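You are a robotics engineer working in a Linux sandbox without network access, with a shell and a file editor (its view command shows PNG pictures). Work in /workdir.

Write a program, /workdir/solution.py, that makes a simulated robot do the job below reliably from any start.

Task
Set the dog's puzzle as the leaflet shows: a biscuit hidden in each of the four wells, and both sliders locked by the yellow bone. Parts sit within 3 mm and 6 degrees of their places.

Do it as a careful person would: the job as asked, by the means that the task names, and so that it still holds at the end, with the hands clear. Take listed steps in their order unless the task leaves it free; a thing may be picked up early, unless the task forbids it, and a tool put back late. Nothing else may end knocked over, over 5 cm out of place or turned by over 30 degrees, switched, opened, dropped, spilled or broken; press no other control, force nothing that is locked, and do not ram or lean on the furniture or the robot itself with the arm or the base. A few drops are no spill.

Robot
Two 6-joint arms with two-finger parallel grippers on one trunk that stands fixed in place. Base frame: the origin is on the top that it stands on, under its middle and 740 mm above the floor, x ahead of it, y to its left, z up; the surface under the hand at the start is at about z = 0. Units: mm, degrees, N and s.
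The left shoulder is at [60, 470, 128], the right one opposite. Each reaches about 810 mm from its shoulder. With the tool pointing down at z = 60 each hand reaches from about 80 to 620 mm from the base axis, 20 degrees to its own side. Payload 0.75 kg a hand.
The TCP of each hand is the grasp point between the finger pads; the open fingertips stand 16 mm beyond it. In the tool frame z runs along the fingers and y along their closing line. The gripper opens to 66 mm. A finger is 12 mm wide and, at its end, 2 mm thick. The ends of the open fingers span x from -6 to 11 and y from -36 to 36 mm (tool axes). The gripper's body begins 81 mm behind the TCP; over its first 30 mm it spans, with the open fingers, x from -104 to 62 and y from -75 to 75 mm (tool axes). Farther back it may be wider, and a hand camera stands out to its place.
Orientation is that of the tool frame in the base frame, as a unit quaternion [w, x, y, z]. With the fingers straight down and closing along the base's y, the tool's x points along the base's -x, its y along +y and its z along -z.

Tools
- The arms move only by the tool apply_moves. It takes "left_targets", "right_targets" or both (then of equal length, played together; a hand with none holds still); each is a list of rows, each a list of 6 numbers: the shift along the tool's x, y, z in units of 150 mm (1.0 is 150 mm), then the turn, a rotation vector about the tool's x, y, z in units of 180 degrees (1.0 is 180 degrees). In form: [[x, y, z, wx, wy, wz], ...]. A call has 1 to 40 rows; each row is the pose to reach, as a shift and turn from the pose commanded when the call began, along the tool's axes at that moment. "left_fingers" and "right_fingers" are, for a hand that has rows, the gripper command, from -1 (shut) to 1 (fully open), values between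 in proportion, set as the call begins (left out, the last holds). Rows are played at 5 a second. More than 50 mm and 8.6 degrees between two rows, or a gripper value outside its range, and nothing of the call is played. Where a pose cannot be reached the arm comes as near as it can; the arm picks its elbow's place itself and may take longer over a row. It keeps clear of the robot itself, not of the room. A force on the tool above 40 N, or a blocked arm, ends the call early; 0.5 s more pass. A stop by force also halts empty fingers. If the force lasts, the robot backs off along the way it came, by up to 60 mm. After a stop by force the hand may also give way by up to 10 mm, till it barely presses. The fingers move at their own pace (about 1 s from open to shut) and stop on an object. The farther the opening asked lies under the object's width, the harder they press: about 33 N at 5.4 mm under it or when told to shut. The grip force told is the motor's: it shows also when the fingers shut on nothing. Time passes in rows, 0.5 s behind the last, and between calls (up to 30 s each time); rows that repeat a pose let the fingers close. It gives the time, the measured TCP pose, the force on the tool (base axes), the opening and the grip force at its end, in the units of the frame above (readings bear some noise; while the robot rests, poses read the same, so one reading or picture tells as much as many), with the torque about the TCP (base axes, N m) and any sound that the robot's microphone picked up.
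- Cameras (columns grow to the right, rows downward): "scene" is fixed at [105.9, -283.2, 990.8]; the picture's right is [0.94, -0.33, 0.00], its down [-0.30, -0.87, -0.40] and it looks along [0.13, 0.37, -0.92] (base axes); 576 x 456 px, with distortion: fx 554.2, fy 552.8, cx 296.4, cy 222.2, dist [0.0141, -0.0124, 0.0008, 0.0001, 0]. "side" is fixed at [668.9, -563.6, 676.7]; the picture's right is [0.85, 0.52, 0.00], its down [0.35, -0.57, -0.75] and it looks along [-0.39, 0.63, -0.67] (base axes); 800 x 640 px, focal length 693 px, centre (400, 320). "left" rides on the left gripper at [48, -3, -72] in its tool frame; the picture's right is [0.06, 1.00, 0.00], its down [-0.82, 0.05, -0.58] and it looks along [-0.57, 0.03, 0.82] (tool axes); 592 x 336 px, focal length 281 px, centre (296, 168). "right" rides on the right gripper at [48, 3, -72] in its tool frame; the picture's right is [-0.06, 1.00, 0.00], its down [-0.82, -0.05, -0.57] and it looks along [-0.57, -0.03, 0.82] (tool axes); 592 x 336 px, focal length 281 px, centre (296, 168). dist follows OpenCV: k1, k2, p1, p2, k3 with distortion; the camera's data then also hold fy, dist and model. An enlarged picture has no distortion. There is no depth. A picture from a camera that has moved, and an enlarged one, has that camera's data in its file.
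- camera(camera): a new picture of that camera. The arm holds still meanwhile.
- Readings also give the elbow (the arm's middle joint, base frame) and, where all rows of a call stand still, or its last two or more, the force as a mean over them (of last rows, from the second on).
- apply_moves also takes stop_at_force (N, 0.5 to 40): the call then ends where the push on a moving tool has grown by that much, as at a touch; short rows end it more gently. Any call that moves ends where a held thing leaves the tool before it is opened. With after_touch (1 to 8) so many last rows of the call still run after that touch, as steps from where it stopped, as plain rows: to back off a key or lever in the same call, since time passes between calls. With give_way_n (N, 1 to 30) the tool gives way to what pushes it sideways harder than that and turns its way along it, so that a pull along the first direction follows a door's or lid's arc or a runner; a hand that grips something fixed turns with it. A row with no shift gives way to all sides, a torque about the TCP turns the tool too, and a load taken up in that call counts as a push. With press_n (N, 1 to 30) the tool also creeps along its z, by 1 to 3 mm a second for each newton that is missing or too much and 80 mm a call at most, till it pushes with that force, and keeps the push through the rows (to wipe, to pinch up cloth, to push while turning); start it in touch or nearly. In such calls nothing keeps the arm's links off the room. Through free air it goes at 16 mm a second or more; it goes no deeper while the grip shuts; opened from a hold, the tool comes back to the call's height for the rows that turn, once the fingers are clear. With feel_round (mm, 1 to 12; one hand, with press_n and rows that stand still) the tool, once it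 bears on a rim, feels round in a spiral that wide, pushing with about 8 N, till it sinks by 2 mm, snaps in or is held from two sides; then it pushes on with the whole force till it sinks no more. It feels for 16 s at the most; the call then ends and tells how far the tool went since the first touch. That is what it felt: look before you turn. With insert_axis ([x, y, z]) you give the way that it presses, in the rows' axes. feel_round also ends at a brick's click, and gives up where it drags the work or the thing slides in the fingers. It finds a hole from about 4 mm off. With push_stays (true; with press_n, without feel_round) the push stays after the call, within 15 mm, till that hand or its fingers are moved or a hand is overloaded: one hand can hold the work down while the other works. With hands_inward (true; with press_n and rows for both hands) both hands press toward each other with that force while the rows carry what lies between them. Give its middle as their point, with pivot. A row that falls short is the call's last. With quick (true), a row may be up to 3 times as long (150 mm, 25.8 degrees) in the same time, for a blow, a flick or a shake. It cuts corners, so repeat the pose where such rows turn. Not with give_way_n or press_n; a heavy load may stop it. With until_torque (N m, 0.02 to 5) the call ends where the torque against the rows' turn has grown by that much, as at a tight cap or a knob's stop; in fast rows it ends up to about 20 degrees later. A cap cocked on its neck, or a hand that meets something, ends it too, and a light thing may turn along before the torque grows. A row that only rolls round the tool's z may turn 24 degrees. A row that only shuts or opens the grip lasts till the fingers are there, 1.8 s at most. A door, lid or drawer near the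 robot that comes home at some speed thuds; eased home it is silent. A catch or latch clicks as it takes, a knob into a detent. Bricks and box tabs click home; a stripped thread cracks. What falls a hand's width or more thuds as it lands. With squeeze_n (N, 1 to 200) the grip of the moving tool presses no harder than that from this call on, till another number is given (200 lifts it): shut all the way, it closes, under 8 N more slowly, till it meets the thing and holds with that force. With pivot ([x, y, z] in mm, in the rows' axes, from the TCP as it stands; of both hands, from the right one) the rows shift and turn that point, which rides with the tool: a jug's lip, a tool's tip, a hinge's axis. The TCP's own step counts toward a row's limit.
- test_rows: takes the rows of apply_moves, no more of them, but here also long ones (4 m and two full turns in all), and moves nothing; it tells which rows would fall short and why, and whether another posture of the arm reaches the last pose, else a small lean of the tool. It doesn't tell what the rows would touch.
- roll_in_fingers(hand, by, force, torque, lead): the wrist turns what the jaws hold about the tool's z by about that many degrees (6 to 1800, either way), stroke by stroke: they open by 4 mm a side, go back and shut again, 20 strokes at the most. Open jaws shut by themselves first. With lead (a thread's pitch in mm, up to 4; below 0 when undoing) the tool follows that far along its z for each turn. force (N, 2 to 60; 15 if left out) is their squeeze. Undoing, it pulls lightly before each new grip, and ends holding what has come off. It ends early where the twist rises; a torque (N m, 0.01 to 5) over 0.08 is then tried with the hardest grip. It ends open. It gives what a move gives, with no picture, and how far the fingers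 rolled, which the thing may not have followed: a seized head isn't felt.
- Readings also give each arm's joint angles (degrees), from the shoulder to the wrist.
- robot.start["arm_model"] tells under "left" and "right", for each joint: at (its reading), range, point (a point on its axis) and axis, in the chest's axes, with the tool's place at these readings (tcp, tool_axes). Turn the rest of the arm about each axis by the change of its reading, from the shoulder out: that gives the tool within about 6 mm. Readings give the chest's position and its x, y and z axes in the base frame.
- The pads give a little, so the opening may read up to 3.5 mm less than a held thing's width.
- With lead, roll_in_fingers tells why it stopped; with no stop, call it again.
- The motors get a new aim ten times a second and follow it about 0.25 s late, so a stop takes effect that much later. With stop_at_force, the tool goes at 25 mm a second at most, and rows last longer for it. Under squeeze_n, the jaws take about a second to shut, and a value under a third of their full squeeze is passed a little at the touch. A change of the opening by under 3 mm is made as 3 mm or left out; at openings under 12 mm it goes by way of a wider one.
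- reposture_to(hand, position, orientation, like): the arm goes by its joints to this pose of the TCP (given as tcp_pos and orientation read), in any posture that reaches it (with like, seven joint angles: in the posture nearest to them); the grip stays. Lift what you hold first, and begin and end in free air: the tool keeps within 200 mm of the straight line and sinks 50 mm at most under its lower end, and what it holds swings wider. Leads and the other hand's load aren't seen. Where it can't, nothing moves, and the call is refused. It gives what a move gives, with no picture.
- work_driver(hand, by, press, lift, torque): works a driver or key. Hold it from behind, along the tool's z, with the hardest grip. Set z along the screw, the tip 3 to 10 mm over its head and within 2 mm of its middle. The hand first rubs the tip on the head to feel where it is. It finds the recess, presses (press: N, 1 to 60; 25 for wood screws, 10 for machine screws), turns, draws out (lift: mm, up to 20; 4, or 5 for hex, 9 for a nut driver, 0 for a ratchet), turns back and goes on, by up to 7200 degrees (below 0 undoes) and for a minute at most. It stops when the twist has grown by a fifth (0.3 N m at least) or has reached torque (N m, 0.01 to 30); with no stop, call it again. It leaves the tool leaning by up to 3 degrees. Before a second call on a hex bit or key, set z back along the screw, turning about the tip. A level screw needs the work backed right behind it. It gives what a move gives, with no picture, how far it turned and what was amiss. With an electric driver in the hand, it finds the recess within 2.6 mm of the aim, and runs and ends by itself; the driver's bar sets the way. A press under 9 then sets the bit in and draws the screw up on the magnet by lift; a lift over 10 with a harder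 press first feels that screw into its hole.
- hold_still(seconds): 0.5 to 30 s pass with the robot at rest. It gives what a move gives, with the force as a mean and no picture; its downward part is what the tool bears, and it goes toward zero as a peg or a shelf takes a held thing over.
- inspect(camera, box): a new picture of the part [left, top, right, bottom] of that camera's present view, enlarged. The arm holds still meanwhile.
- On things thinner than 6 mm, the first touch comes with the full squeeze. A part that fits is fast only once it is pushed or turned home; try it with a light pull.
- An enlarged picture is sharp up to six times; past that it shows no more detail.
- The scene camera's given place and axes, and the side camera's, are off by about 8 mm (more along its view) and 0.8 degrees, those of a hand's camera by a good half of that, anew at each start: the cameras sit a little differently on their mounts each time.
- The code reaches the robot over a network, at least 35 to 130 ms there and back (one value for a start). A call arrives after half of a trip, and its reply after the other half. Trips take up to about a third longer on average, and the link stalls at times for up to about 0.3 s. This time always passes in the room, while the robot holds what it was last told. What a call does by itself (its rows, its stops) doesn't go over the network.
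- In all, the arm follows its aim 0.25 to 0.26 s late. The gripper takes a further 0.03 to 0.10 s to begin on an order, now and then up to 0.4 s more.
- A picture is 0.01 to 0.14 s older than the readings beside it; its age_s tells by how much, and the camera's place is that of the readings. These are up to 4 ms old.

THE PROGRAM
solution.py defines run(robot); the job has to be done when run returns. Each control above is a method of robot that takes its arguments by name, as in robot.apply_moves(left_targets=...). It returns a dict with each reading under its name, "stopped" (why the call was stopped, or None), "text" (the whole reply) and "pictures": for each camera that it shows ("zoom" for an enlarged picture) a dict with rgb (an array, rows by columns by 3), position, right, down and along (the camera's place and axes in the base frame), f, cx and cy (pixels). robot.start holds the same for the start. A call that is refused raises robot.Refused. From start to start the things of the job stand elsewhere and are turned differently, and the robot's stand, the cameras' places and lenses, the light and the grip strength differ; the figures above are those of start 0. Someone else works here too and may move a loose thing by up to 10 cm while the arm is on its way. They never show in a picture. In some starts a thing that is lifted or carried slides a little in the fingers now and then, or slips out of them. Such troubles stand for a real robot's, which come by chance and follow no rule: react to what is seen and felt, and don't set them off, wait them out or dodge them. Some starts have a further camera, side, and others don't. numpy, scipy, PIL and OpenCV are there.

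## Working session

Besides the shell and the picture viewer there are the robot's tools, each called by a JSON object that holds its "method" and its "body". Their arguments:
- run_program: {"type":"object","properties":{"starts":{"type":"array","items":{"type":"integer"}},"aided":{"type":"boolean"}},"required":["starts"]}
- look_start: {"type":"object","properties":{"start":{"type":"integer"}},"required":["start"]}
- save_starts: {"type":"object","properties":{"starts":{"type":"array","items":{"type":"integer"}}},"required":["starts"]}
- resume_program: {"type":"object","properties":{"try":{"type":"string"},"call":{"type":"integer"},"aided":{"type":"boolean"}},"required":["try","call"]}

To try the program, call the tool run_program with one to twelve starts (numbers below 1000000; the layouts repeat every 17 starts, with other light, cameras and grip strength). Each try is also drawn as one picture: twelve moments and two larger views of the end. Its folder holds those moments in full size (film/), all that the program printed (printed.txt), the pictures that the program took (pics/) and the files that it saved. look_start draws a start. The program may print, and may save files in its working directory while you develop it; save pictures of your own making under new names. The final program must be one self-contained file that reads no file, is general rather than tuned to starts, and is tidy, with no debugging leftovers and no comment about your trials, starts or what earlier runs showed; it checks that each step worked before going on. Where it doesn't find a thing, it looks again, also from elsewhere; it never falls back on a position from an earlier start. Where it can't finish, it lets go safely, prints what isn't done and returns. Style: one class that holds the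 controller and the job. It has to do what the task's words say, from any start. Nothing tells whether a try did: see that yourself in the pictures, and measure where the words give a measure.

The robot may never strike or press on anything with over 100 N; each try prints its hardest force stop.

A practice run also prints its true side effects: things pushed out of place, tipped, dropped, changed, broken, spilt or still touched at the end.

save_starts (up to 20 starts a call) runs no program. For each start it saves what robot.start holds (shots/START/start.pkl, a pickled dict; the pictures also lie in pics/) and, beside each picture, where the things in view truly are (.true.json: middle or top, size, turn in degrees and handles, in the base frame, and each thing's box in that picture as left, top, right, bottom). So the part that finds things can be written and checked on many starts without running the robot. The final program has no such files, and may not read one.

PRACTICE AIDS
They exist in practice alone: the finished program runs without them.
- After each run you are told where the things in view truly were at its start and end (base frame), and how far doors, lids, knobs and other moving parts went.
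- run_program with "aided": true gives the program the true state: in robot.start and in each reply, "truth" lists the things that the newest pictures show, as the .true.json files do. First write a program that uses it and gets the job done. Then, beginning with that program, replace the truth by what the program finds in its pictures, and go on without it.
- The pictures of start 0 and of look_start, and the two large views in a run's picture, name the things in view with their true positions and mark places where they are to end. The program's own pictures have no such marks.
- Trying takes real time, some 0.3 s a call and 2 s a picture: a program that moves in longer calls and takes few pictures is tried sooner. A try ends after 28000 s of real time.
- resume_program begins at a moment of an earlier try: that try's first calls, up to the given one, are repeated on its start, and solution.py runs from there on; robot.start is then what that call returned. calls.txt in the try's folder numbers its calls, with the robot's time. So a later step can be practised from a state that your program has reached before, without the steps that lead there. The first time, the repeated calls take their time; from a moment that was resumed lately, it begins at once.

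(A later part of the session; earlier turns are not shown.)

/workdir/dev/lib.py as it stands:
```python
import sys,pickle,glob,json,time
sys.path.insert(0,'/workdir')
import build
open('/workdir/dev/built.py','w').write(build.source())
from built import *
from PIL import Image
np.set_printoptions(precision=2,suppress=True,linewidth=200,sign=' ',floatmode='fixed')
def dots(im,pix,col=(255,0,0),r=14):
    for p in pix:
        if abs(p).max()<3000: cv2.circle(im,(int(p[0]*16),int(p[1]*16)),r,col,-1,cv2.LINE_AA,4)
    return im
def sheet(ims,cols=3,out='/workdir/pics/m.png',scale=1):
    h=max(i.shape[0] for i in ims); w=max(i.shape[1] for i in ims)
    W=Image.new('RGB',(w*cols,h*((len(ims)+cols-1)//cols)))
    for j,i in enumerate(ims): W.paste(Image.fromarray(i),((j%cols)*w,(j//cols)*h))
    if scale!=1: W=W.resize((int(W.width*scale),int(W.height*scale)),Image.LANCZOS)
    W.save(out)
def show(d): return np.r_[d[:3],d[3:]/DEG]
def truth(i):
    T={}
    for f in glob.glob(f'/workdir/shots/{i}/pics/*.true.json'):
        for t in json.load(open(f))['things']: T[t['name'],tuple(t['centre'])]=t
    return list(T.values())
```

```bash
cd /workdir && cat src/f_job.py
```

```text
    # ------------------------------------------------------------ planning

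    def strain(self, arm, tool, opening, ignore=None):
        """How awkward a pose is to work in and to come down to; infinite where it can't be done."""
        above, joints = raised(tool, 40), joints_for(arm, tool)
        if not (within_reach(arm, tool, joints) and within_reach(arm, above, joints_for(arm, above))):
            return np.inf
        room = self.room(tool, opening, ignore)
        if room < 0:
            return np.inf
        from_body = (post_distance(transform(tool, OPEN_HAND[:, :3]), self.body) - OPEN_HAND[:, 3]).min()
        excess = [(stretch(arm, tool) - 0.8) / 0.06, (abs(joints[5]) - 120 * DEG) / (20 * DEG),
                  abs(joints[3]) / (40 * DEG), (8 - room) / 4, (32 - from_body) / 5]
        return np.square(np.maximum(excess, 0)).sum()

    def strains(self, arm, kind, frames, gap, ignore=None):
        """The strain of handling a part at all these poses, for each yaw and lean; setbacks shuffle the choice."""
        table = np.full((len(YAWS), len(LEANS)), np.inf)
        for i, j in np.ndindex(table.shape):
            if thickness(kind, YAWS[i]):
                opening, grip = np.clip(thickness(kind, YAWS[i]) + gap, 0, FULL_OPENING), grip_pose(kind, YAWS[i], LEANS[j])
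                table[i, j] = max(self.strain(arm, frame @ grip, opening, ignore) for frame in frames)
        return table + (LEANS / (22 * DEG)) ** 2 + self.setbacks * self.chance.random(table.shape)

    def plan(self, kind, places):
        """The easiest way to get a loose part to one of the places: straight, or first to a spot between the arms."""
        stray = next((part for part in self.loose if part.kind is kind and not standing(part)), None)
        parts = [stray] if stray else [part for part in self.loose if part.kind is kind]
        picks = [(arm, part, self.strains(arm, kind, [part.pose], 22, part)) for arm in self.arms for part in parts]
        puts = [(arm, place, self.strains(arm, kind, [self.board @ place.entry], 8, stray))
                for arm in self.arms for place in places]
        options = [paired(arm, part, pick, place, put) for arm, part, pick in picks
                   for other, place, put in puts if other is arm]
        best = min(options, key=lambda option: option.cost)
        if best.cost > 13:
            arm, part, pick = min(picks, key=lambda entry: entry[2].min())
            other, _, put = min(puts, key=lambda entry: entry[2].min())
            for spot in self.spots([arm, other], kind, part):
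                relay = paired(arm, part, pick, None, self.strains(arm, kind, [spot], 16, part))
                relay.spot = spot
                relay.cost += put.min() + self.strains(other, kind, [spot], 22, part).min() + 8
                best = min(best, relay, key=lambda option: option.cost)
        if best.cost == np.inf:
            for part in parts:
                self.forget(part)
            raise RuntimeError(f'neither hand can bring a {kind.name} to its place')
        return best

    def plan_touch(self, kind, frames, ignore, cost=0):
        """The hand, and its pose in a part's frame, for working with shut fingers where it would hold the part."""
        tables = [self.strains(arm, kind, [self.board @ frame for frame in frames], -FULL_OPENING, ignore)
                  + 3 * arm.parked + cost for arm in self.arms]
        k, i, j = np.unravel_index(np.argmin(tables), np.shape(tables))
        if tables[k][i, j] == np.inf:
            raise RuntimeError(f'neither hand gets at the {kind.name}')
        return self.arms[k], grip_pose(kind, YAWS[i], LEANS[j])

    def spots(self, arms, kind, ignore=None):
        """Free spots on the table that these arms reach with most ease."""
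        points = grid(np.arange(130, 480, 20), np.arange(-300, 301, 20), (0,))
        posts = [(0, 0, 90, 100)] + [(*part.pose[:2, 3], part.kind.radius, 100) for part in self.loose if part is not ignore]
        room = np.minimum(post_distance(points, posts), board_distance(points, self.board))
        if self.leaflet:
            room = np.minimum(room, leaflet_distance(points, self.leaflet.pose) - 40)
        room -= kind.radius
        far = np.max([np.linalg.norm(points[:, :2] - arm.shoulder[:2], axis=1) for arm in arms], axis=0)
        cost = np.where(room > 12, abs(far - 380) - 1.5 * np.minimum(room, 35), np.inf)
        return [pose(points[i]) for i in np.argsort(cost)[:9:3] if cost[i] < np.inf]

    def best_turn(self, arm, frame, period, grip):
        """Of the turns about z by whole periods, the one at which the load is easiest to hold at frame."""
        turns = [pose(turn=Z * yaw) for yaw in np.arange(0, 359 * DEG, period or YAWS[1])]
        costs = [self.strain(arm, frame @ turn @ inverse(grip), arm.held.span + 8) for turn in turns]
        if min(costs) == np.inf:
            raise RuntimeError(f'the {arm.side} hand cannot put the {arm.held.kind.name} there as it holds it')
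        return turns[np.argmin(costs)]

    def lookout(self, arm, tool, point, ahead=18.0):
        """The tool, turned the same, drawn back till a point stands in the clear middle of its camera's view."""
        for depth in range(90, 200, 10):
            frame = drawn_in(arm, pose(point - transform(tool, (-ahead, 0, depth))) @ tool)
            if self.lowest(arm, frame) > CRUISE and self.room(frame, FULL_OPENING, load=arm.held) > CLEARANCE:
                break
        return frame

    def lookout_past_load(self, arm, goal):
        """A lookout near the goal from which the load leaves enough of the board in sight."""
        def edges_in_sight(tool):
            view = Record(**{**vars(arm.held.view), 'frame': tool @ arm.mount})
            return min((sample(view.hidden, project(view, self.board, BOARD_EDGES[:, :3]), 1) == 0).sum(), 260)

        tool, point = self.holding(arm, goal), transform(self.board, goal[:3, 3])
        tools = [self.lookout(arm, tool, point, ahead) for ahead in (10, 35, 60, 85)]
        return max(tools, key=lambda tool: edges_in_sight(tool) * within_reach(arm, tool, joints_for(arm, tool)))

    # ------------------------------------------------------------ taking hold

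    def refit(self, view, part, reach):
        """Fits a loose part once more, from close by."""
        kind, start, spread = part.kind, part.pose, 0.7 * stray_spread(part.kind)
        if standing(part):
            start, spread = levelled(part.pose), spread_of(10, 0.8, 0.3, 10 if kind.period else 0.1)
        elif kind is BISCUIT:
            view = without_wood(view, self.board)
        fit = fit_part(self.singled_out(view, kind, part.pose, part), kind, start, spread, reach, self.board)
        if not convincing(fit, 0.6):
            self.forget(part)
            raise RuntimeError(f'the {kind.name} is no longer where it was')
        part.pose = fit.pose

    def pick(self, plan):
        arm, part, kind = plan.arm, plan.part, plan.part.kind
        grip, planned, span = grip_pose(kind, plan.yaw, plan.lean), part.pose, thickness(kind, plan.yaw)
        self.set_fingers(arm, FULL_OPENING)
        self.travel(arm, self.lookout(arm, planned @ grip, transform(planned, Z * kind.height / 2)))
        view = self.look(arm)
        if not standing(part):
            self.track_board(arm, view, search=False)
            self.refit(view, part, 7)
        elif part not in self.notice(view, 1.0):
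            self.forget(part)
            raise RuntimeError(f'the {kind.name} is not where it was')
        turn = heading(inverse(planned) @ part.pose)
        part.pose = part.pose @ pose(turn=-Z * (kind.period * round(turn / kind.period) if kind.period else turn))
        if np.linalg.norm(difference(planned, part.pose)[3:]) > 15 * DEG or \
                self.strain(arm, part.pose @ grip, min(span + 16, FULL_OPENING), part) == np.inf:
            raise RuntimeError(f'the {kind.name} needs another grip')
        self.travel(arm, raised(part.pose @ grip, kind.height + 12 - kind.tips), 16)
        self.refit(self.look(arm), part, 5)
        self.set_fingers(arm, min(span + 22, FULL_OPENING))
        self.settle(arm, raised(part.pose @ grip, kind.height + 12 - kind.tips), 3, 6)
        self.glide(arm, part.pose @ grip, 7)
        self.refit(self.look(arm), part, 3)
        self.settle(arm, part.pose @ grip, 1.2, 1.3)
        self.set_fingers(arm, 0, kind.squeeze)
        if not span - 6 < arm.opening < span + 3:
            raise RuntimeError(f'the fingers missed the {kind.name}')
        view = self.look(arm)
        self.refit(view, part, 3)
        self.forget(part)
        view.hidden = grown(robot_pixels(self.without(view, [(part.pose, kind.solids)])), 3)
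        arm.held = Record(kind=kind, grip=inverse(arm.tool) @ part.pose, meant=inverse(grip), span=arm.opening, view=view)

    def check_grip(self, arm, view):
        """Sees how the part now sits in the fingers."""
        held, frame = arm.held, arm.tool @ arm.held.grip
        if arm.opening < held.span - 6:
            raise RuntimeError(f'the {held.kind.name} has slipped out')
        if held.kind is BISCUIT:
            fit = fit_biscuit(view, self.board, [frame], spread_of(0.15, 0.15, 0.2, 0.01), (2, 2))
            if fit.share < 0.7:
                starts = [arm.tool @ pose(shift) @ held.grip for shift in grid(range(-6, 7, 2), (0,), range(-2, 9, 2))]
                fit = fit_biscuit(view, self.board, starts, spread_of(0.7, 0.7, 3, 0.01), (4, 2, 2))
                if fit.share < 0.85:
                    return
        else:
            view, turn = self.singled_out(view, held.kind, frame), 1 if held.kind.period else 0.01
            fit = fit_held_part(view, held.kind, frame, spread_of(0.5, 0.5, 0.7, 0.7 * turn), 1, self.board)
            for reach in (2.5, 7):
                if fit.share < 0.8:
                    wider = fit_held_part(view, held.kind, frame, spread_of(4, 4, 8, 8 * turn), reach, self.board)
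                    fit = wider if wider.share > fit.share + 0.08 else fit
            if not convincing(fit, 0.7):
                raise RuntimeError(f'the {held.kind.name} has shifted in the fingers')
        held.grip = inverse(arm.tool) @ fit.pose

    def check_load(self, arm):
        """Looks at the load and the board; gives the load's pose in the board's frame."""
        view = self.look(arm)
        self.check_grip(arm, view)
        self.track_board(arm, view, search=False)
        return inverse(self.board) @ arm.tool @ arm.held.grip

    # ------------------------------------------------------------ putting down

    def holding(self, arm, frame):
        """The tool's pose that has its load at a pose in the board's frame."""
        return self.board @ frame @ inverse(arm.held.grip)

    def load_on_board(self, arm):
        return inverse(self.board) @ arm.tool @ arm.held.grip

    def let_go(self, arm, gap):
        held, arm.held = arm.held, None
        self.set_fingers(arm, min(held.span + gap, FULL_OPENING), held.kind.squeeze)

    def set_down(self, arm, spot):
        """Lowers the load till it touches the table; one that has turned in the fingers rights itself there."""
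        tool = spot @ self.best_turn(arm, spot, 0, arm.held.meant) @ inverse(arm.held.meant)
        self.travel(arm, raised(tool, CRUISE), 28)
        with suppress(RuntimeError):
            self.check_grip(arm, self.look(arm))
        tool = raised(tool, -self.lowest(arm, tool))
        self.glide(arm, raised(tool, 12), 12)
        self.glide(arm, tool, 4, -2 * Z)
        self.loose.append(Part(arm.held.kind, levelled(arm.tool @ arm.held.grip)))
        self.let_go(arm, 16)

    def carry(self, arm, entry):
        """Brings the load to where the hand sees the board past it; gives the load's goal in the board's frame."""
        for _ in range(3):
            goal = entry @ self.best_turn(arm, self.board @ entry, arm.held.kind.period, arm.held.grip)
            planned = self.holding(arm, goal)
            self.travel(arm, self.lookout_past_load(arm, goal), 28)
            view = self.look(arm)
            self.check_grip(arm, view)
            if not self.track_board(arm, view):
                raise RuntimeError('the board is out of sight')
            change = difference(planned, self.holding(arm, goal))
            if np.linalg.norm(change[:3]) < 12 and np.linalg.norm(change[3:]) < 6 * DEG:
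                return goal
        raise RuntimeError('the board or the load keeps shifting')

    def align(self, arm, frame, flat, height):
        """Brings the load to a pose in the air over the board, by sight."""
        self.travel(arm, self.holding(arm, raised(frame, 8)), 14)
        for attempt in range(4):
            self.settle(arm, self.holding(arm, frame), flat if attempt else 3, height, arm.held.grip[:3, 3])
            miss = difference(self.check_load(arm), frame)
            if np.hypot(miss[0], miss[1]) < 1.3 * flat and abs(miss[2]) < 1.3 * height and np.linalg.norm(miss[3:]) < 2 * DEG:
                return

    def lower_biscuit(self, arm, goal):
        """Lets a biscuit as far into its well as the fingers can follow."""
        self.align(arm, raised(goal, 4), 1.0, 3)
        while self.room(self.holding(arm, raised(goal, -1)), arm.held.span + 7) > -0.7 and goal[2, 3] > WELL_FLOOR + 2:
            goal = raised(goal, -1)
        self.glide(arm, self.holding(arm, goal), 4)
        for _ in range(3):
            self.settle(arm, self.holding(arm, goal), 1.0, 1.5, arm.held.grip[:3, 3])
            if apart(self.check_load(arm), goal) < 1.3:
                break
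        self.trace(arm, goal, 'release', None)

    def insert(self, arm, goal):
        """Sets the load into its recess; a side that stays up on the rim goes in first the next time."""
        held, high = arm.held, 0 * Z
        for _ in range(4):
            at = self.slip_in(arm, goal, high)
            if at[2, 3] < FLOOR + 3.5 and tilt(at) < 5.5 * DEG:
                return
            high = -unit(at[:3, 2] * (1, 1, 0))
            self.rise(arm, RAIL_TOP + 15)
            if np.linalg.norm(difference(held.meant, held.grip)[3:]) > 18 * DEG or \
                    self.strain(arm, self.holding(arm, goal), held.span + 8) == np.inf:
                break
        raise RuntimeError(f'the {held.kind.name} does not go in')

    def slip_in(self, arm, goal, first):
        """Puts in a low corner of the load, slides it to the walls and lays the load flat; gives where it then is."""
        kind = arm.held.kind
        ways = turned(((1, 0),), count=8) if kind is ROUND_COVER else grid((1, -1), (1, -1), (0,))
        rim = (RAIL_TOP if kind is SLIDER or kind is BONE else BOARD_TOP) - FLOOR

        def slanted(way, shift, height, share=1.0):
            frame = pose(turn=np.cross(Z, unit(way)) * SLANT * share) @ goal
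            frame[:3, 3] = goal[:3, 3] + way * shift + Z * height
            return frame

        def ease(way):
            tool = self.holding(arm, slanted(way, -ASIDE, rim + 8))
            joints = joints_for(arm, tool)
            lean = np.pi - tilt(tool)
            return (not within_reach(arm, tool, joints)) + stretch(arm, tool) + 0.05 * lean - 0.2 * way @ first

        way = min(ways, key=ease)
        self.align(arm, slanted(way, -ASIDE, rim + 8), 1.0, 3)
        stages = [(-ASIDE, 6.5, 1), (2.5, 5.5, 1), (2.0, 3, 1), (1.0, 0, 0)]
        if kind is SLIDER or kind is BONE:
            stages = [(-ASIDE, 11.5, 1), (np.array([2.5, -ASIDE, 0]), 10.5, 1), (np.array([1.5, -ASIDE, 0]), 6.5, 1)] + stages[1:]
        for shift, height, share in stages:
            self.glide(arm, self.holding(arm, slanted(way, shift, height, share)), 4, -3 * Z)
            self.trace(arm, goal, 'stage', way)
        at = self.check_load(arm)
        self.trace(arm, goal, 'seen', way)
        return at

    def trace(self, arm, goal, tag, way):
        pass

    def sighted(self, view, place, frame):
        """The pose, in the board's frame, of a part that lies flat at about frame; None if the view shows none."""
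        kind = place.kind
        view = self.singled_out(view, kind, self.board @ frame, place.part)
        if kind is BISCUIT:
            fit = fit_biscuit_in_well(view, self.board, frame)
            at = inverse(self.board) @ fit.pose
            self.trace2(kind, frame, fit, at)
            inside = fit.match > 0.2 or apart(at, frame) < 4.3
            return at if inside and fit.share > 0.72 and fit.count >= 10 else None
        spread, starts = spread_of(0.7, 0.3, 0.3, 1 if kind.period else 0.1), [frame]
        if kind is SLIDER:
            spread[0], starts = 3.7, [blend(place.entry, place.rest, step / 11) for step in range(-1, 12)]
        fit = max((fit_part(view, kind, self.board @ start, spread, 2.5, self.board) for start in starts),
                  key=lambda fit: (fit.hug + fit.share) * min(fit.count, 30))
        at, miss = inverse(self.board) @ fit.pose, difference(self.board @ frame, fit.pose)
        self.trace2(kind, frame, fit, at)
        sunk = fit.afloat < 12 or kind is SLIDER and abs(at[0, 3]) > 5
        shown = max(fit.hug, fit.share) > 0.65 and fit.count >= 20
        return at if shown and sunk and abs(miss[1]) < 2.2 and abs(miss[2]) < 1.5 else None

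    def trace2(self, kind, frame, fit, at):
        pass

    def inspect(self, arm, place, frame):
        """Makes sure that a part lies in the board at about frame, looking from other sides if need be."""
        place.part = Part(place.kind, frame)
        self.rise(arm, CRUISE)
        self.set_fingers(arm, FULL_OPENING)
        point = transform(self.board, frame[:3, 3] + Z * place.kind.height / 2)
        self.travel(arm, self.lookout(arm, arm.tool, point), 20)
        for arm, view in chain([(arm, self.look(arm))], self.views_of(point, (0, 60))):
            at = self.sighted(view, place, frame) if self.track_board(arm, view) else None
            if at is not None:
                place.part.pose = at
                self.recheck_biscuits(view)
                return
        place.part = None
        raise RuntimeError(f'the {place.name} does not lie in its place')

    def recheck_biscuits(self, view):
        """Notes any uncovered biscuit that has slid toward the wall of its well."""
        covers = [part.pose for part in self.placed if part.kind is not BISCUIT]
        for place in self.places:
            if place.kind is BISCUIT and place.part and all(apart(place.rest, cover) > 48 for cover in covers):
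                at = self.sighted(view, place, place.rest)
                if at is not None and apart(at, place.rest) > 2.4:
                    place.part.pose = at

    def centre(self, place):
        """Draws a biscuit toward the middle of its well with the tips of the shut fingers."""
        frame, way = place.part.pose, (place.rest - place.part.pose)[:3, 3]
        arm, grip = self.plan_touch(BISCUIT, [raised(place.rest, BISCUIT.height - BISCUIT.tips)], None)
        tool = self.board @ place.rest @ grip
        corner = np.array([2.7 + 5 * np.clip(-8 * tool[2, 0], -1, 1), 0, FINGERTIP])

        def touching(height):
            point = transform(self.board, frame[:3, 3] - 0.7 * way + Z * (BISCUIT.height + height))
            return pose(point - transform(tool, corner)) @ tool

        self.approach_board(arm, touching(0))
        self.travel(arm, touching(24), 14)
        self.settle(arm, touching(22), 2, 4)
        self.glide(arm, touching(4), 6)
        self.settle(arm, touching(4), 1.5, 2)
        self.glide(arm, touching(-1), 3, -2 * Z)
        lead = arm.lead.copy()
        self.settle(arm, pose(self.board[:3, :3] @ way - 0.7 * Z) @ arm.tool, 0.8, 2.5)
        arm.lead = lead
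        self.glide(arm, raised(arm.tool, 22), 6)
        self.inspect(arm, place, place.rest)

    def approach_board(self, arm, tool):
        """Takes a fresh look at the board from over a pose of the tool, then shuts the fingers."""
        self.set_fingers(arm, FULL_OPENING)
        self.travel(arm, self.lookout(arm, tool, transform(tool, FINGERTIP * Z)))
        if not self.track_board(arm, self.look(arm)):
            raise RuntimeError('the board is out of sight')
        self.set_fingers(arm, 0)

    def push(self, place):
        """Pushes a slider along the channel to its end, by its knob, with shut fingers."""
        slider, way = place.part, np.sign(place.rest[0, 3])
        start, end = (pose((x, CHANNEL_Y, FLOOR)) for x in (slider.pose[0, 3] - 27 * way, place.rest[0, 3] - 15 * way))
        arm, grip = self.plan_touch(SLIDER, [start, end], slider, 2 * np.sin(2 * YAWS[:, None]) ** 2)
        self.approach_board(arm, self.board @ start @ grip)
        self.travel(arm, self.board @ raised(start, 26) @ grip, 14)
        self.settle(arm, self.board @ raised(start, 24) @ grip, 2, 4)
        self.glide(arm, self.board @ start @ grip, 7)
        self.settle(arm, self.board @ start @ grip, 2.5, 2.5)
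        for share in (0.45, 1):
            before, stop = self.board, blend(start, end, share)
            self.glide(arm, self.board @ stop @ grip, 6)
            self.track_board(arm, self.look(arm), search=False)
            if np.linalg.norm(difference(before, self.board)[:2]) > 6:
                break
        else:
            self.settle(arm, self.board @ end @ grip, 1.8, 4)
        self.glide(arm, pose(self.board[:3, :3] @ (-5 * way, 0, 12)) @ arm.tool, 7)
        self.inspect(arm, place, place.rest)
        if not done(place):
            raise RuntimeError(f'the {place.name} has stopped short')

    def bring(self, places):
        """Takes a loose part to one of some places of its kind, or at least nearer."""
        kind = places[0].kind
        plan = self.plan(kind, places)
        arm, place = plan.arm, plan.place
        self.pick(plan)
        if place is None:
            self.set_down(arm, plan.spot)
            return
        goal = self.carry(arm, place.entry)
        if kind is BISCUIT:
            self.lower_biscuit(arm, goal)
        else:
            self.insert(arm, goal)
        self.let_go(arm, 7 if kind is BISCUIT else 12)
        self.inspect(arm, place, place.rest if kind is BISCUIT else place.entry)

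    # ------------------------------------------------------------ the job

    def take_step(self, place):
        kind = place.kind
        if place.part:
            place.nudges += 1
            if kind is SLIDER:
                self.push(place)
            else:
                self.centre(place)
        elif self.missing(kind):
            self.survey()
            if self.missing(kind):
                self.search(kind)
        else:
            self.bring([other for other in self.undone() if other.kind is BISCUIT and not other.part] or [place])

    def review(self):
        """Looks once more at the parts that can be lifted out; one that no view shows in its place is not done."""
        doubtful = [place for place in self.places if place.kind not in (BISCUIT, SLIDER)]
        while doubtful:
            place = doubtful[0]
            for arm, view in self.views_of(transform(self.board, place.rest[:3, 3]), (0, 60, -60)):
                if self.track_board(arm, view):
                    doubtful = [other for other in doubtful if self.sighted(view, other, other.rest) is None]
                if place not in doubtful:
                    break
            else:
                place.part = None
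                raise RuntimeError(f'the {place.name} does not lie in its place')

    def free_hands(self):
        """After a setback: stands any load on the table, opens the fingers and lifts them clear."""
        for arm in self.arms:
            if arm.held:
                self.set_fingers(arm, 0, arm.held.kind.squeeze)
                arm.held = arm.held if arm.opening > arm.held.span - 6 else None
            if not arm.held and not arm.parked:
                self.set_fingers(arm, min(arm.opening + 8, FULL_OPENING))
            self.rise(arm, CRUISE)
            if arm.halted:
                self.restate_aim(arm)
            if arm.held:
                spots = self.spots([arm], arm.held.kind)
                self.set_down(arm, spots[self.setbacks % len(spots)])
                self.rise(arm, CRUISE)

    def attempt(self, step, *arguments):
        """Runs a step from free hands; tells whether it went through."""
        try:
            if self.shaken:
                self.free_hands()
            self.shaken = False
            step(*arguments)
        except Exception as setback:
            print(f'Setback: {setback}')
            self.setbacks += PATIENCE // 2 if isinstance(setback, LookupError) else 1
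            self.shaken = True
        return not self.shaken

    def run(self):
        while self.setbacks < PATIENCE and not self.attempt(self.prepare):
            pass
        most = 0
        while self.setbacks < PATIENCE:
            undone = self.undone()
            if len(self.places) - len(undone) > most:
                most, self.setbacks = len(self.places) - len(undone), 0
            if undone:
                self.attempt(self.take_step, undone[0])
            elif self.attempt(self.review):
                break
        for arm in self.arms * 3:
            if not arm.parked:
                self.attempt(self.park, arm)
        undone = ', '.join(place.name for place in self.undone())
        print(f'Not done: {undone}.' if undone else 'The puzzle is set.')


def done(place):
    """Whether a place has its part; the oftener a biscuit was nudged, the farther off the middle it may lie."""
    if place.part is None:
        return False
    if place.kind is SLIDER:
        return abs(place.part.pose[0, 3]) > SLIDER_X - 1
    return place.kind is not BISCUIT or apart(place.part.pose, place.rest) < 1.5 + 0.1 * place.nudges ** 2


def convincing(fit, share):
    """Whether a part's fit lies on enough edges, or else covers the part's colour closely."""
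    return fit.share >= share and max(fit.match, fit.hug) > 0.7 or fit.share > 0.35 and fit.match > 0.86


def standing(part):
    """Whether a loose part stands upright on the table."""
    return tilt(part.pose) < 4 * DEG and part.pose[2, 3] < 12


def grip_pose(kind, yaw, lean):
    """The tool's pose in the frame of a part that it takes."""
    return pointing_down(Z * kind.hold, yaw, lean) @ pose((-1.7, 0, kind.hold - kind.tips - FINGERTIP))


def paired(arm, part, pick, place, put):
    """The best grip for taking a part and putting it down, turned in any way that suits the place."""
    shifts = range(0, len(YAWS), round(part.kind.period / YAWS[1]) if place and part.kind.period else 1)
    costs = np.array([pick + np.roll(put, -shift, axis=0) for shift in shifts])
    _, i, j = np.unravel_index(costs.argmin(), costs.shape)
    return Record(arm=arm, part=part, place=place, yaw=YAWS[i], lean=LEANS[j], cost=costs.min())


def run(robot):
    PuzzleSetter(robot).run()
```

```bash
cd /workdir && cat dev/debug.py dev/exp_drop.py; ls dev; cat dev/summ.py dev/ov.py
```

```text
import pickle, traceback, time, functools
_LOG=[]; _CALLS=[0]; _T=[0]; _TRUTH=[None]
def _f(v,n=1): return '['+' '.join(f'{x:.{n}f}' for x in np.ravel(v))+']'
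def _show(d): return _f(np.r_[d[:3],d[3:]/DEG])
def _say(*a):
    _TXT.append(f'{_CALLS[0]:4d} {_T[0]:6.1f} '+' '.join(str(x) for x in a))
_TXT=[]
class _Proxy:
    def __init__(s,r): s._r=r; s.start=r.start; s.Refused=r.Refused; _TRUTH[0]=r.start.get('truth')
    def __getattr__(s,n):
        def call(**k):
            try: r=getattr(s._r,n)(**k)
            except s.Refused as e: _say('NOTE REFUSED',n,e); raise
            _CALLS[0]+=1; _T[0]=r.get('t',_T[0])
            if r.get('pictures') and r.get('truth'): _TRUTH[0]=r['truth']
            if 'out of reach' in r.get('text',''): _say('NOTE SHORT',[v for q,v in r.items() if 'out of reach' in q])
            if r.get('stopped'): _say('STOPPED',r['stopped'],'|',r['text'][:600].replace('\n',' / '))
            return r
        return call
def _wrap(name,after=None,before=None):
    old=getattr(PuzzleSetter,name)
    def new(s,*a,**k):
        if before: before(s,*a,**k)
        try: r=old(s,*a,**k)
        except Exception as e:
            if not hasattr(e,'said'): e.said=1; _say('SETBACK in',name,':',e,'' if type(e) in (RuntimeError,LookupError) else traceback.format_exc()[-700:].replace('\n','/'))
            raise
        if after: after(s,r,*a,**k)
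        return r
    setattr(PuzzleSetter,name,new)
def _trace(s,arm,goal,tag,way=None):
    at=s.load_on_board(arm); _say('   ',tag,'at',_f(at[:3,3]-goal[:3,3]),'rot',_f(rotation_vector(at[:3,:3]@goal[:3,:3].T)/DEG),'way',None if way is None else _f(way),'lead',_f((arm.aim-arm.joints)/DEG))
PuzzleSetter.trace=_trace
def _keep(s,view,arm):
    _LOG.append(dict(call=_CALLS[0],side=arm.side,frame=view.frame,tool=arm.tool,opening=arm.opening,table=arm.table,board=s.board,held=arm.held and (arm.held.kind.name,arm.held.grip),placed=[(p.kind.name,p.pose) for p in s.placed],loose=[(p.kind.name,p.pose) for p in s.loose]))
_wrap('look',_keep)
_wrap('plan',lambda s,p,*a:_say('PLAN',p.part.kind.name,p.arm.side,_f(p.part.pose[:2,3],0),'->',_f((p.place.rest if p.place else p.spot)[:2,3],0),'RELAY'*(p.place is None),'yaw %.0f lean %.0f cost %.1f'%(p.yaw/DEG,p.lean/DEG,p.cost)))
_wrap('pick',lambda s,r,p:_say('  picked span',p.arm.opening,'grip err',_show(difference(inverse(grip_pose(p.part.kind,p.yaw,p.lean)),p.arm.held.grip))))
_S=[0]
_wrap('settle',lambda s,r,arm,tool,flat,h,point=FINGERTIP*Z:_say('    settle',r,_CALLS[0]-_S[0],'calls miss',_f(transform(arm.tool,point)-transform(tool,point)),_f(rotation_vector(arm.tool[:3,:3]@tool[:3,:3].T)/DEG)),lambda *a,**k:_S.__setitem__(0,_CALLS[0]))
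_wrap('glide',lambda s,r,arm,tool,pace=25,force=None:force is None and _say('      glide',pace,'miss',_f(transform(arm.tool,FINGERTIP*Z)-transform(tool,FINGERTIP*Z)),'stretch %.2f'%stretch(arm,tool)))
_G=[0]
_wrap('check_grip',lambda s,r,arm,view:arm.held and _say('    grip change',_show(difference(_G[0],arm.held.grip)),arm.opening),lambda s,arm,view:_G.__setitem__(0,arm.held.grip))
_B=[0]
_wrap('track_board',lambda s,r,*a,**k:_say('    board',r,_show(difference(_B[0],s.board))),lambda s,*a,**k:_B.__setitem__(0,levelled(s.board)))
_wrap('calibrate',lambda s,r:[_say('CAL',a.side,_f(a.errors[:6]/DEG),_show(a.errors[6:])) for a in s.arms])
_wrap('survey',lambda s,r,**k:_say('SURVEY board',s.board is not None and _f([*s.board[:2,3],heading(s.board)/DEG]),'leaflet',s.leaflet and _f([*s.leaflet.pose[:2,3],heading(s.leaflet.pose)/DEG,s.leaflet.score]),[p.kind.name[:2]+_f(p.pose[:2,3],0) for p in s.loose]))
_wrap('travel',lambda s,r,arm,tool,pace=36:_say('      travel',pace,'miss',_f(transform(arm.tool,FINGERTIP*Z)-transform(tool,FINGERTIP*Z)),'low %.0f stretch %.2f'%(s.lowest(arm,arm.tool),stretch(arm,tool))))
def _true_on_board(kind,frame):
    T=_TRUTH[0] or []
    T=T['things'] if isinstance(T,dict) else T
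    b=[t for t in T if 'board' in t['name']]
    if not b: return None
    B=pose((*b[0]['centre'][:2],0),Z*b[0]['yaw']*DEG)
    c=[(transform(inverse(B),t['centre'])-frame[:3,3]-Z*t['size'][2]/2,t) for t in T if kind.name.split()[0] in t['name']]
    if not c: return None
    d,t=min(c,key=lambda e:np.linalg.norm(e[0])); return _f(d)+' tilt %s yaw %.0f'%(t['tilt'],wrapped((t['yaw']-b[0]['yaw'])*DEG,kind.period or 0.01)/DEG)
PuzzleSetter.trace2=lambda s,kind,frame,fit,at:_say('  INSPECT',kind.name,'share %.2f n %d hug %.2f afloat %d'%(fit.share,fit.count,getattr(fit,'hug',0),getattr(fit,'afloat',0)),_show(difference(frame,at)),'true',_true_on_board(kind,frame))
for _n in ('take_step','free_hands','align','insert','bring','carry','push','inspect','set_down','lower_biscuit','centre','review','search','prepare'):
    if hasattr(PuzzleSetter,_n): _wrap(_n)
_wrap('centre',lambda s,r,place:_say('NOTE centred to',_f((place.part.pose-place.rest)[:2,3])),lambda s,place:_say('NOTE centre from',_f((place.part.pose-place.rest)[:2,3])))
_wrap('search',None,lambda s,kind:_say('NOTE search',kind.name))
_wrap('review',None,lambda s:_say('REVIEW'))
_fm=fit_mount
def fit_mount(view,opening):
    f=_fm(view,opening); _say('NOTE'*int(f.share<.85),'mount share %.2f'%f.share); return f
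_cal=calibrated
def calibrated(arms,sightings,board):
    _say('  sighting',sightings[-1][0].side,'share %.2f n %d'%(sightings[-1][2].share,sightings[-1][2].count)); return _cal(arms,sightings,board)
_fp=fit_part
def fit_part(view,kind,start,spread,reach,board=None):
    f=_fp(view,kind,start,spread,reach,board)
    if spread[0]<30 and spread[0]!=7 and spread[2]!=0.3: _say('      fit',kind.name,'share %.2f n %d match %.2f seen %.2f'%(f.share,f.count,f.match,f.seen),_show(difference(start,f.pose)))
    return f
_fbi=fit_biscuit
def fit_biscuit(view,board,starts,spread,reaches):
    f=_fbi(view,board,starts,spread,reaches); _say('      fitbis',len(starts),'share %.2f n %d'%(f.share,f.count)); return f
_fs=find_stray
def find_stray(view,kind,board):
    f=_fs(view,kind,board); _say('NOTE stray',kind.name,f and (_f(f.pose[:3,3]),'tilt %.0f share %.2f match %.2f hug %.2f'%(tilt(f.pose)/DEG,f.share,f.match,f.hug)),'true',_true_on_board(kind,inverse(board)@f.pose) if f else ''); return f
_fb=fit_board
def fit_board(view,start,spread,reaches):
    f=_fb(view,start,spread,reaches)
    if spread[0]<30: _say('      boardfit share %.2f n %d'%(f.share,f.count),_show(np.sqrt(np.diag(f.doubt))))
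    return f
_run=run
def run(robot):
    t=time.process_time()
    proxy=_Proxy(robot)
    try: _run(proxy)
    except Exception: print(traceback.format_exc()[-1500:])
    if _TRUTH[0]:
        proxy.camera(camera='scene')
        want=[(SLIDER,(-SLIDER_X,CHANNEL_Y)),(SLIDER,(SLIDER_X,CHANNEL_Y)),(BONE,(0,CHANNEL_Y)),(ROUND_COVER,ROUND_AT),(SQUARE_COVER,SQUARE_AT)]
        _say('BISC',' | '.join(str(_true_on_board(BISCUIT,pose((*a,9)))) for a in WELLS))
        _say('FINAL',' | '.join(k.name[:2]+str(_true_on_board(k,pose((*a,FLOOR)))) for k,a in want))
    _say('END cpu %.0f'%(time.process_time()-t)); print(_TXT[-1])
    open('trace.txt','w').write('\n'.join(_TXT)+'\n'); pickle.dump(_LOG,open('looks.pkl','wb'))
_wrap('restate_aim',lambda s,r,arm:_say('NOTE restated; lead',_f((arm.aim-arm.joints)/DEG),'moved',_show(difference(_G[0],arm.tool))),lambda s,arm:_G.__setitem__(0,arm.tool))
_rng=np.random.default_rng(int(time.time()*1000)%100000)
_dropped=set()
_carry=PuzzleSetter.carry
def _carry2(self,arm,entry):
    goal=_carry(self,arm,entry); kind=arm.held.kind
    if kind.name not in _dropped and kind.name in DROP:
        _dropped.add(kind.name)
        share=_rng.uniform(0,1)
        over=raised(goal,_rng.uniform(25,70)); over[:2,3]+=_rng.normal(0,1,2)*(12 if share<.5 else 45)
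        tool=drawn_in(arm,self.holding(arm,over)); self.travel(arm,tool)
        _say('NOTE DROP',kind.name,_f(over[:3,3]))
        self.set_fingers(arm,arm.held.span+14); self.set_fingers(arm,0)
        self.check_grip(arm,self.look(arm))
    return goal
PuzzleSetter.carry=_carry2
DROP=('biscuit',)
an1.py
an2.py
an3.py
an4.py
an5.py
an6.py
an7.py
b005.pkl
built.py
cams.pkl
colors.py
crop.py
crop2.py
crop3.py
debug.py
exp_drag.py
exp_drop.py
exp_reach.py
explib.py
fingfit.py
geom.pkl
geomfit.py
kin.py
lib.py
ov.py
partfit.py
rect.py
summ.py
t_bis.py
t_bis2.py
t_board005.py
t_down.py
t_grip.py
t_grip2.py
t_hold.py
t_hue.py
t_hue2.py
t_ins.py
t_insp.py
t_kin.py
t_leaf0.py
t_mask.py
t_mount.py
t_mount2.py
t_mount3.py
t_pick.py
t_reach.py
t_seat.py
t_shift.py
t_str.py
t_str2.py
t_str3.py
t_stub.py
t_survey.py
t_well.py
well.npy
import sys,glob,re
for d in sorted(glob.glob(f'/workdir/runs/{sys.argv[1]}_start*'),key=lambda d:int(d.split('start')[-1])):
    if len(sys.argv)>2 and d.split('start')[-1] not in sys.argv[2:]: continue
    L=open(d+'/trace.txt').read().splitlines(); print('==',d.split('/')[-1],L[-1])
    for l in L:
        keep=any(k in l for k in ('SETBACK','STOPPED','FINAL','RELAY','NOTE'))
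        if 'grip change' in l:
            v=[float(x) for x in re.search(r'\[(.*)\]',l).group(1).split()]
            keep=max(map(abs,v[:3]))>1.8 or max(map(abs,v[3:]))>3
        if 'PLAN' in l: cur=l.split('PLAN')[1][:28]
        if keep: print(l[:260],'<'+cur+'>' if 'FINAL' not in l and 'cur' in dir() else '')
from lib import *
KIND={k.name:k for k in KINDS}
def load(run):
    d=f'/workdir/runs/{run}'; L=pickle.load(open(d+'/looks.pkl','rb'))
    files=sorted(glob.glob(d+'/pics/*_left.png')+glob.glob(d+'/pics/*_right.png'))
    out={}
    calls=[l.split() for l in open(d+'/calls.txt')]
    allp=sorted(f for f in glob.glob(d+'/pics/*.png') if not f.split('/')[-1].startswith('000'))
    cams=[int(c[0]) for c in calls if c[-1]=='camera']
    m=dict(zip(cams,allp))
    for t in open(d+'/trace.txt'):
        if 'restated' in t and 'moved [0.0 0.0 0.0 0.0 0.0 0.0]' in t and run<'025':
            r=int(t.split()[0]); m={c+(c>=r):f for c,f in m.items()}
    for l in L:
        if l['call'] in m: l['file']=m[l['call']]; out[l['call']]=l
    return out,m
def pic_of(f):
    j=json.load(open(f[:-4]+'.json')); j['rgb']=np.array(Image.open(f).convert('RGB')); return j
def view_at(l):
    j=pic_of(l['file']); v=view_of(j,l['table'],l['frame']); v.hidden=silhouette(v,l['tool'],[finger_solid(l['opening'],s) for s in (1,-1)]); return v,j['rgb']
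def draw(l):
    v,im=view_at(l); im=im.copy()
    if l['board'] is not None: dots(im,project(v,l['board'],BOARD_EDGES[in_sight(v,l['board'],BOARD_EDGES[:,:3]),:3]),(255,0,255),10)
    things=[(n,p,(0,255,255)) for n,p in l['loose']]+[(n,l['board']@p,(0,0,0)) for n,p in l['placed']]
    if l['held']: things.append((l['held'][0],l['tool']@l['held'][1],(255,255,255)))
    for n,p,c in things:
        if transform(inverse(v.frame),p[:3,3])[2]>30: dots(im,solid_outline(v,p,KIND[n].solids)[1],c,11)
    cv2.putText(im,str(l['call']),(5,20),0,0.6,(255,0,0),2)
    return im
if __name__=='__main__':
    ims=[]
    for a in sys.argv[1:]:
        if 'start' in a: L,m=load(a)
        else: ims.append(draw(L[int(a)]))
    sheet(ims,3,scale=0.85 if len(ims)>2 else 1)
```

```bash
cd /workdir && grep -n "def settle" -A 22 src/e_control.py; grep -n "PLAN slider" runs/024_start7/trace.txt; awk '$1>=385 && $1<=530' runs/024_start7/trace.txt | grep -v "boardfit\|  fit " | cut -c1-200 | head -120
```

```text
119:    def settle(self, arm, tool, flat, height, point=FINGERTIP * Z):
120-        """Brings a point of the tool to within flat and height of its place, sparing the sticky shoulder if it can."""
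121-        goal = transform(tool, point)
122-        for _ in range(8):
123-            here = transform(arm.tool, point)
124-            miss = np.r_[goal - here, rotation_vector(tool[:3, :3] @ arm.tool[:3, :3].T)]
125-            if np.hypot(miss[0], miss[1]) < flat and abs(miss[2]) < height and np.linalg.norm(miss[3:]) < 1.5 * DEG:
126-                return True
127-            if np.linalg.norm(miss[:3]) > 7 or np.linalg.norm(miss[3:]) > 2.5 * DEG:
128-                self.glide(arm, tool, 10)
129-                continue
130-            weights = np.array([1, 1, 0.6, 40, 40, 60])
131-            slopes = np.vstack([jacobian_of(arm, arm.joints, here) * weights[:, None], np.diag([3, 120, 15, 8, 5, 3])])
132-            turn = np.linalg.lstsq(slopes, np.r_[miss * weights, np.zeros(6)], rcond=None)[0]
133-            self.follow(arm, [arm.joints + turn / 2, arm.joints + turn])
134-        return False
135-
136-    def room(self, tool, opening, ignore=None, load=None):
137-        """By how much a gripper and its load clear everything but the ignored part, beyond what they need."""
138-        local = hand_points(opening)
139-        if load:
140-            rim = transform(load.grip, turned(((load.kind.radius, 0),), count=8))
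141-            local = np.vstack([local, np.c_[rim, np.full(len(rim), 2)]])
281: 269  448.1 PLAN slider right [287 -298] -> [-56 -40]  yaw 240 lean 10 cost 1.4
353: 319  514.6 PLAN slider left [425 127] -> [56 -40]  yaw 285 lean 20 cost 3.2
357: 324  525.4 PLAN slider left [424 122] -> [56 -40]  yaw 285 lean 20 cost 3.4
 388  618.2     settle True 6 calls miss [-0.3 0.7 0.7] [-0.2 0.1 0.1]
 389  620.0       glide 6 miss [5.7 -5.0 -1.3] stretch 0.81
 390  621.2       glide 18 miss [-0.8 -1.1 0.7] stretch 0.82
 392  624.2       travel 20 miss [0.5 1.0 -0.0] low 91 stretch 0.84
 393  624.2     board True [0.2 -0.1 0.3 -0.0 -0.1 0.0]
 393  624.2   INSPECT biscuit share 1.00 n 40 hug 0.00 afloat 0 [-2.0 2.4 0.0 -0.0 -0.0 0.0] true [-2.0 2.0 0.0] tilt 0 yaw 0
 393  624.2   INSPECT biscuit share 0.00 n 0 hug 0.00 afloat 0 [0.0 -0.0 0.0 0.0 0.0 0.0] true [-2.5 2.0 5.0] tilt 90 yaw 0
 393  624.2   INSPECT biscuit share 1.00 n 40 hug 0.00 afloat 0 [-2.0 2.4 0.0 -0.0 -0.0 0.0] true [-2.0 2.0 0.0] tilt 0 yaw 0
 393  624.2   INSPECT biscuit share 1.00 n 28 hug 0.00 afloat 0 [0.7 -0.4 -0.0 -0.0 0.0 -0.0] true [0.0 -1.0 0.0] tilt 0 yaw -0
 393  624.2 NOTE centred to [-2.0 2.4]
 393  624.2 NOTE centre from [-2.0 2.4]
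 395  629.7       travel 36 miss [0.8 -0.3 0.1] low 99 stretch 0.81
 396  629.7     board True [0.3 -0.1 0.3 0.0 0.1 0.1]
 398  633.2       travel 14 miss [-1.4 -0.6 0.4] low 49 stretch 0.81
 398  633.2     settle True 0 calls miss [-1.4 -0.6 2.4] [-0.0 0.1 0.3]
 399  635.1       glide 6 miss [-1.0 -0.2 -1.2] stretch 0.80
 399  635.1     settle True 0 calls miss [-1.0 -0.2 -1.2] [-0.3 0.4 0.3]
 408  646.3     settle False 8 calls miss [-1.8 1.0 0.8] [0.4 -0.2 0.4]
 409  648.1       glide 6 miss [0.9 -0.6 -0.6] stretch 0.80
 410  649.4       glide 18 miss [0.0 -0.0 -0.3] stretch 0.82
 412  652.2       travel 20 miss [-0.9 -0.3 -0.0] low 91 stretch 0.80
 413  652.2     board True [0.1 0.1 0.3 0.0 0.1 -0.0]
 413  652.2   INSPECT biscuit share 1.00 n 40 hug 0.00 afloat 0 [1.0 -1.3 0.0 -0.0 0.0 -0.0] true [1.0 -2.0 0.0] tilt 0 yaw 0
 413  652.2   INSPECT biscuit share 0.46 n 13 hug 0.00 afloat 0 [-1.1 -1.5 -0.0 -0.0 0.0 -0.0] true [-2.5 2.0 5.0] tilt 90 yaw 0
 413  652.2   INSPECT biscuit share 1.00 n 40 hug 0.00 afloat 0 [1.0 -1.3 0.0 -0.0 0.0 -0.0] true [1.0 -2.0 0.0] tilt 0 yaw 0
 413  652.2   INSPECT biscuit share 0.00 n 0 hug 0.00 afloat 0 [0.0 0.0 0.0 0.0 0.0 0.0] true [0.0 -1.0 0.0] tilt 0 yaw -0
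 413  652.2 NOTE centred to [1.0 -1.3]
 415  655.4       travel 36 miss [2.2 1.1 1.7] low 121 stretch 0.83
 416  655.4     board True [-0.3 0.2 0.1 -0.0 0.2 -0.0]
 418  659.0       travel 14 miss [0.3 -1.0 0.2] low 76 stretch 0.85
 418  659.0     settle True 0 calls miss [0.3 -1.0 2.2] [0.2 0.1 -0.3]
 419  660.8       glide 7 miss [-1.4 -1.6 -1.8] stretch 0.84
 419  660.8     settle True 0 calls miss [-1.4 -1.6 -1.8] [-0.3 0.1 0.2]
 420  662.9       glide 6 miss [1.9 -0.5 -0.1] stretch 0.81
 421  662.9     board True [-0.1 0.6 0.2 0.1 0.0 0.0]
 422  665.6       glide 6 miss [11.7 -2.4 4.1] stretch 0.79
 423  665.6     board False [0.0 0.0 0.2 0.1 0.0 -0.0]
 424  667.0       glide 10 miss [11.5 -2.6 4.0] stretch 0.79
 425  668.2       glide 10 miss [10.8 -2.3 4.0] stretch 0.79
 426  669.4       glide 10 miss [-5.1 1.6 3.4] stretch 0.79
 430  674.2     settle True 7 calls miss [-0.7 1.6 -2.7] [0.1 0.2 -0.1]
 431  675.6       glide 7 miss [-4.0 -0.7 -4.1] stretch 0.80
 432  676.8       glide 18 miss [-0.4 -0.7 -1.5] stretch 0.81
 434  680.2       travel 20 miss [-15.3 2.4 -3.8] low 113 stretch 0.77
 435  680.2     board True [29.7 -7.6 0.1 -0.0 0.1 7.2]
 435  680.2   INSPECT slider share 0.91 n 80 hug 0.99 afloat 0 [-32.1 -0.6 -0.0 -0.1 0.1 -0.2] true [-32.9 -0.5 0.5] tilt 0 yaw 0
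 435  680.2   INSPECT biscuit share 0.84 n 26 hug 0.00 afloat 0 [-1.8 0.2 0.0 0.0 -0.0 0.0] true [-1.0 0.8 0.0] tilt 0 yaw 0
 435  680.2   INSPECT biscuit share 0.00 n 0 hug 0.00 afloat 0 [0.0 0.0 0.0 0.0 0.0 0.0] true [-1.1 0.4 0.0] tilt 0 yaw -0
 435  680.2 SETBACK in push : the second slider has stopped short 
 438  684.5       travel 36 miss [-0.9 3.4 -1.3] low 118 stretch 0.81
 439  684.5     board True [0.3 0.0 -0.1 0.0 0.1 0.0]
 441  688.1       travel 14 miss [-7.3 3.9 -0.7] low 75 stretch 0.82
 442  689.3       glide 10 miss [3.5 -0.7 1.4] stretch 0.82
 444  691.7       glide 10 miss [1.8 0.3 1.1] stretch 0.82
 444  691.7     settle True 3 calls miss [1.8 0.3 1.1] [0.1 0.3 -0.4]
 445  693.5       glide 7 miss [0.5 -1.2 -2.8] stretch 0.81
 447  696.0     settle True 2 calls miss [-0.4 0.6 0.7] [-0.2 0.4 0.4]
 448  697.8       glide 6 miss [6.7 0.6 3.5] stretch 0.79
 449  697.8     board True [-0.4 0.4 -0.2 0.0 0.1 -0.1]
 450  700.1       glide 6 miss [8.4 -2.0 5.6] stretch 0.77
 451  700.1     board False [0.0 0.0 -0.2 0.0 0.1 -0.0]
 452  701.5       glide 10 miss [8.5 -1.1 5.2] stretch 0.77
 453  702.7       glide 10 miss [8.6 -0.8 4.7] stretch 0.77
 454  703.9       glide 10 miss [-0.4 2.1 3.4] stretch 0.77
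 458  708.8     settle True 7 calls miss [0.4 0.9 2.6] [0.9 -0.5 -0.2]
 459  710.2       glide 7 miss [-8.0 -4.3 -7.2] stretch 0.78
 460  711.4       glide 18 miss [-2.1 -1.4 -4.7] stretch 0.78
 462  714.6       travel 20 miss [-6.2 -3.4 -4.7] low 112 stretch 0.77
 463  714.6     board True [26.5 -4.5 0.1 0.0 0.1 6.9]
 463  714.6   INSPECT slider share 1.00 n 89 hug 0.99 afloat 0 [-31.5 0.2 0.0 -0.2 0.1 -1.4] true [-31.9 0.5 0.5] tilt 0 yaw -2
 463  714.6   INSPECT biscuit share 0.00 n 0 hug 0.00 afloat 0 [0.0 0.0 -0.0 0.0 0.0 0.0] true [-2.2 2.7 0.0] tilt 0 yaw 0
 463  714.6   INSPECT biscuit share 0.00 n 0 hug 0.00 afloat 0 [0.0 0.0 0.0 0.0 0.0 0.0] true [-2.9 1.9 0.0] tilt 0 yaw 0
 463  714.6 SETBACK in push : the second slider has stopped short 
 466  721.3       travel 36 miss [-15.8 5.8 -8.3] low 117 stretch 0.85
 467  721.3     board True [-0.1 0.1 -0.5 -0.1 0.0 0.1]
 469  724.8       travel 14 miss [0.7 -4.3 -3.8] low 71 stretch 0.81
 471  727.3       glide 10 miss [2.8 -1.8 -2.6] stretch 0.81
 474  730.9     settle True 5 calls miss [-1.5 -0.8 -2.2] [-0.6 0.1 0.4]
 475  732.7       glide 7 miss [0.5 -1.4 -0.9] stretch 0.80
 475  732.7     settle True 0 calls miss [0.5 -1.4 -0.9] [-0.6 0.1 0.2]
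 476  734.5       glide 6 miss [6.8 0.3 2.3] stretch 0.78
 477  734.5     board True [1.8 0.9 -0.4 0.1 0.0 0.7]
 478  737.1       glide 6 miss [7.8 0.7 4.5] stretch 0.76
 479  737.1     board False [0.0 0.0 -0.4 0.1 0.0 0.0]
 480  738.4       glide 10 miss [7.2 0.6 4.5] stretch 0.76
 481  739.6       glide 10 miss [-8.3 -0.3 -1.1] stretch 0.76
 482  740.8       glide 10 miss [-4.3 -0.4 -3.5] stretch 0.76
 484  743.2     settle True 5 calls miss [0.3 -0.3 -0.9] [-0.9 -0.1 0.3]
 485  744.7       glide 7 miss [-2.9 0.2 -3.4] stretch 0.78
 486  745.9       glide 18 miss [-0.1 0.4 -1.3] stretch 0.78
 488  749.2       travel 20 miss [-6.1 2.7 0.7] low 123 stretch 0.81
 489  749.2     board True [20.4 -2.1 -0.8 -0.1 -0.0 6.1]
 489  749.2   INSPECT slider share 0.51 n 37 hug 0.88 afloat 0 [-0.5 0.0 -0.2 0.0 0.1 -0.2] true [-0.3 -0.5 0.5] tilt 0 yaw 0
 489  749.2   INSPECT biscuit share 0.00 n 0 hug 0.00 afloat 0 [0.0 0.0 -0.0 0.0 0.0 0.0] true [-2.9 0.8 -0.0] tilt 0 yaw 0
 489  749.2   INSPECT biscuit share 1.00 n 40 hug 0.00 afloat 0 [-2.9 2.5 -0.0 -0.0 0.0 0.0] true [-3.6 1.8 -0.0] tilt 0 yaw 0
 489  749.2 NOTE centre from [-2.9 2.5]
 491  753.2       travel 36 miss [0.8 -2.6 3.3] low 101 stretch 0.69
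 492  753.2     board True [0.0 -0.3 0.0 -0.0 0.1 -0.1]
 494  757.0       travel 14 miss [-2.1 -1.7 -3.8] low 45 stretch 0.66
 495  758.2     settle True 1 calls miss [-0.2 -1.1 -2.4] [-0.3 0.2 -0.3]
 496  759.8       glide 6 miss [-2.1 -1.6 -1.6] stretch 0.65
 497  761.0     settle True 1 calls miss [0.1 0.1 -0.7] [0.0 0.0 -0.2]
 506  772.0     settle False 8 calls miss [-1.2 1.1 0.7] [0.2 -0.0 0.1]
 507  773.8       glide 6 miss [-1.8 1.9 1.6] stretch 0.65
 508  775.0       glide 18 miss [-0.3 0.6 1.2] stretch 0.67
 510  777.9       travel 20 miss [1.1 -0.3 0.1] low 91 stretch 0.68
 511  777.9     board True [-0.0 0.1 0.1 -0.0 0.1 0.0]
 511  777.9   INSPECT biscuit share 0.97 n 39 hug 0.00 afloat 0 [0.9 -2.3 0.0 -0.0 -0.0 -0.0] true [-0.0 -2.7 -0.0] tilt 0 yaw 0
 511  777.9   INSPECT biscuit share 0.00 n 0 hug 0.00 afloat 0 [-0.0 0.0 0.0 0.0 0.0 0.0] true [-2.9 0.8 -0.0] tilt 0 yaw 0
 511  777.9   INSPECT biscuit share 0.97 n 39 hug 0.00 afloat 0 [0.9 -2.3 0.0 -0.0 -0.0 -0.0] true [-0.0 -2.7 -0.0] tilt 0 yaw 0
 511  777.9 NOTE centred to [0.9 -2.3]
 511  777.9 NOTE centre from [0.9 -2.3]
 513  783.9       travel 36 miss [-0.5 -0.5 0.3] low 99 stretch 0.67
 514  783.9     board True [-0.0 -0.5 -0.3 0.1 0.1 0.0]
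 516  787.7       travel 14 miss [-1.5 0.3 -1.6] low 47 stretch 0.66
 516  787.7     settle True 0 calls miss [-1.5 0.3 0.4] [-0.0 0.2 0.2]
 517  789.5       glide 6 miss [1.1 -0.6 -0.4] stretch 0.65
 517  789.5     settle True 0 calls miss [1.1 -0.6 -0.4] [0.0 0.1 0.2]
 523  797.0     settle True 5 calls miss [0.6 -0.2 0.6] [0.1 0.1 0.1]
 524  798.8       glide 6 miss [4.6 -2.2 -0.4] stretch 0.66
```

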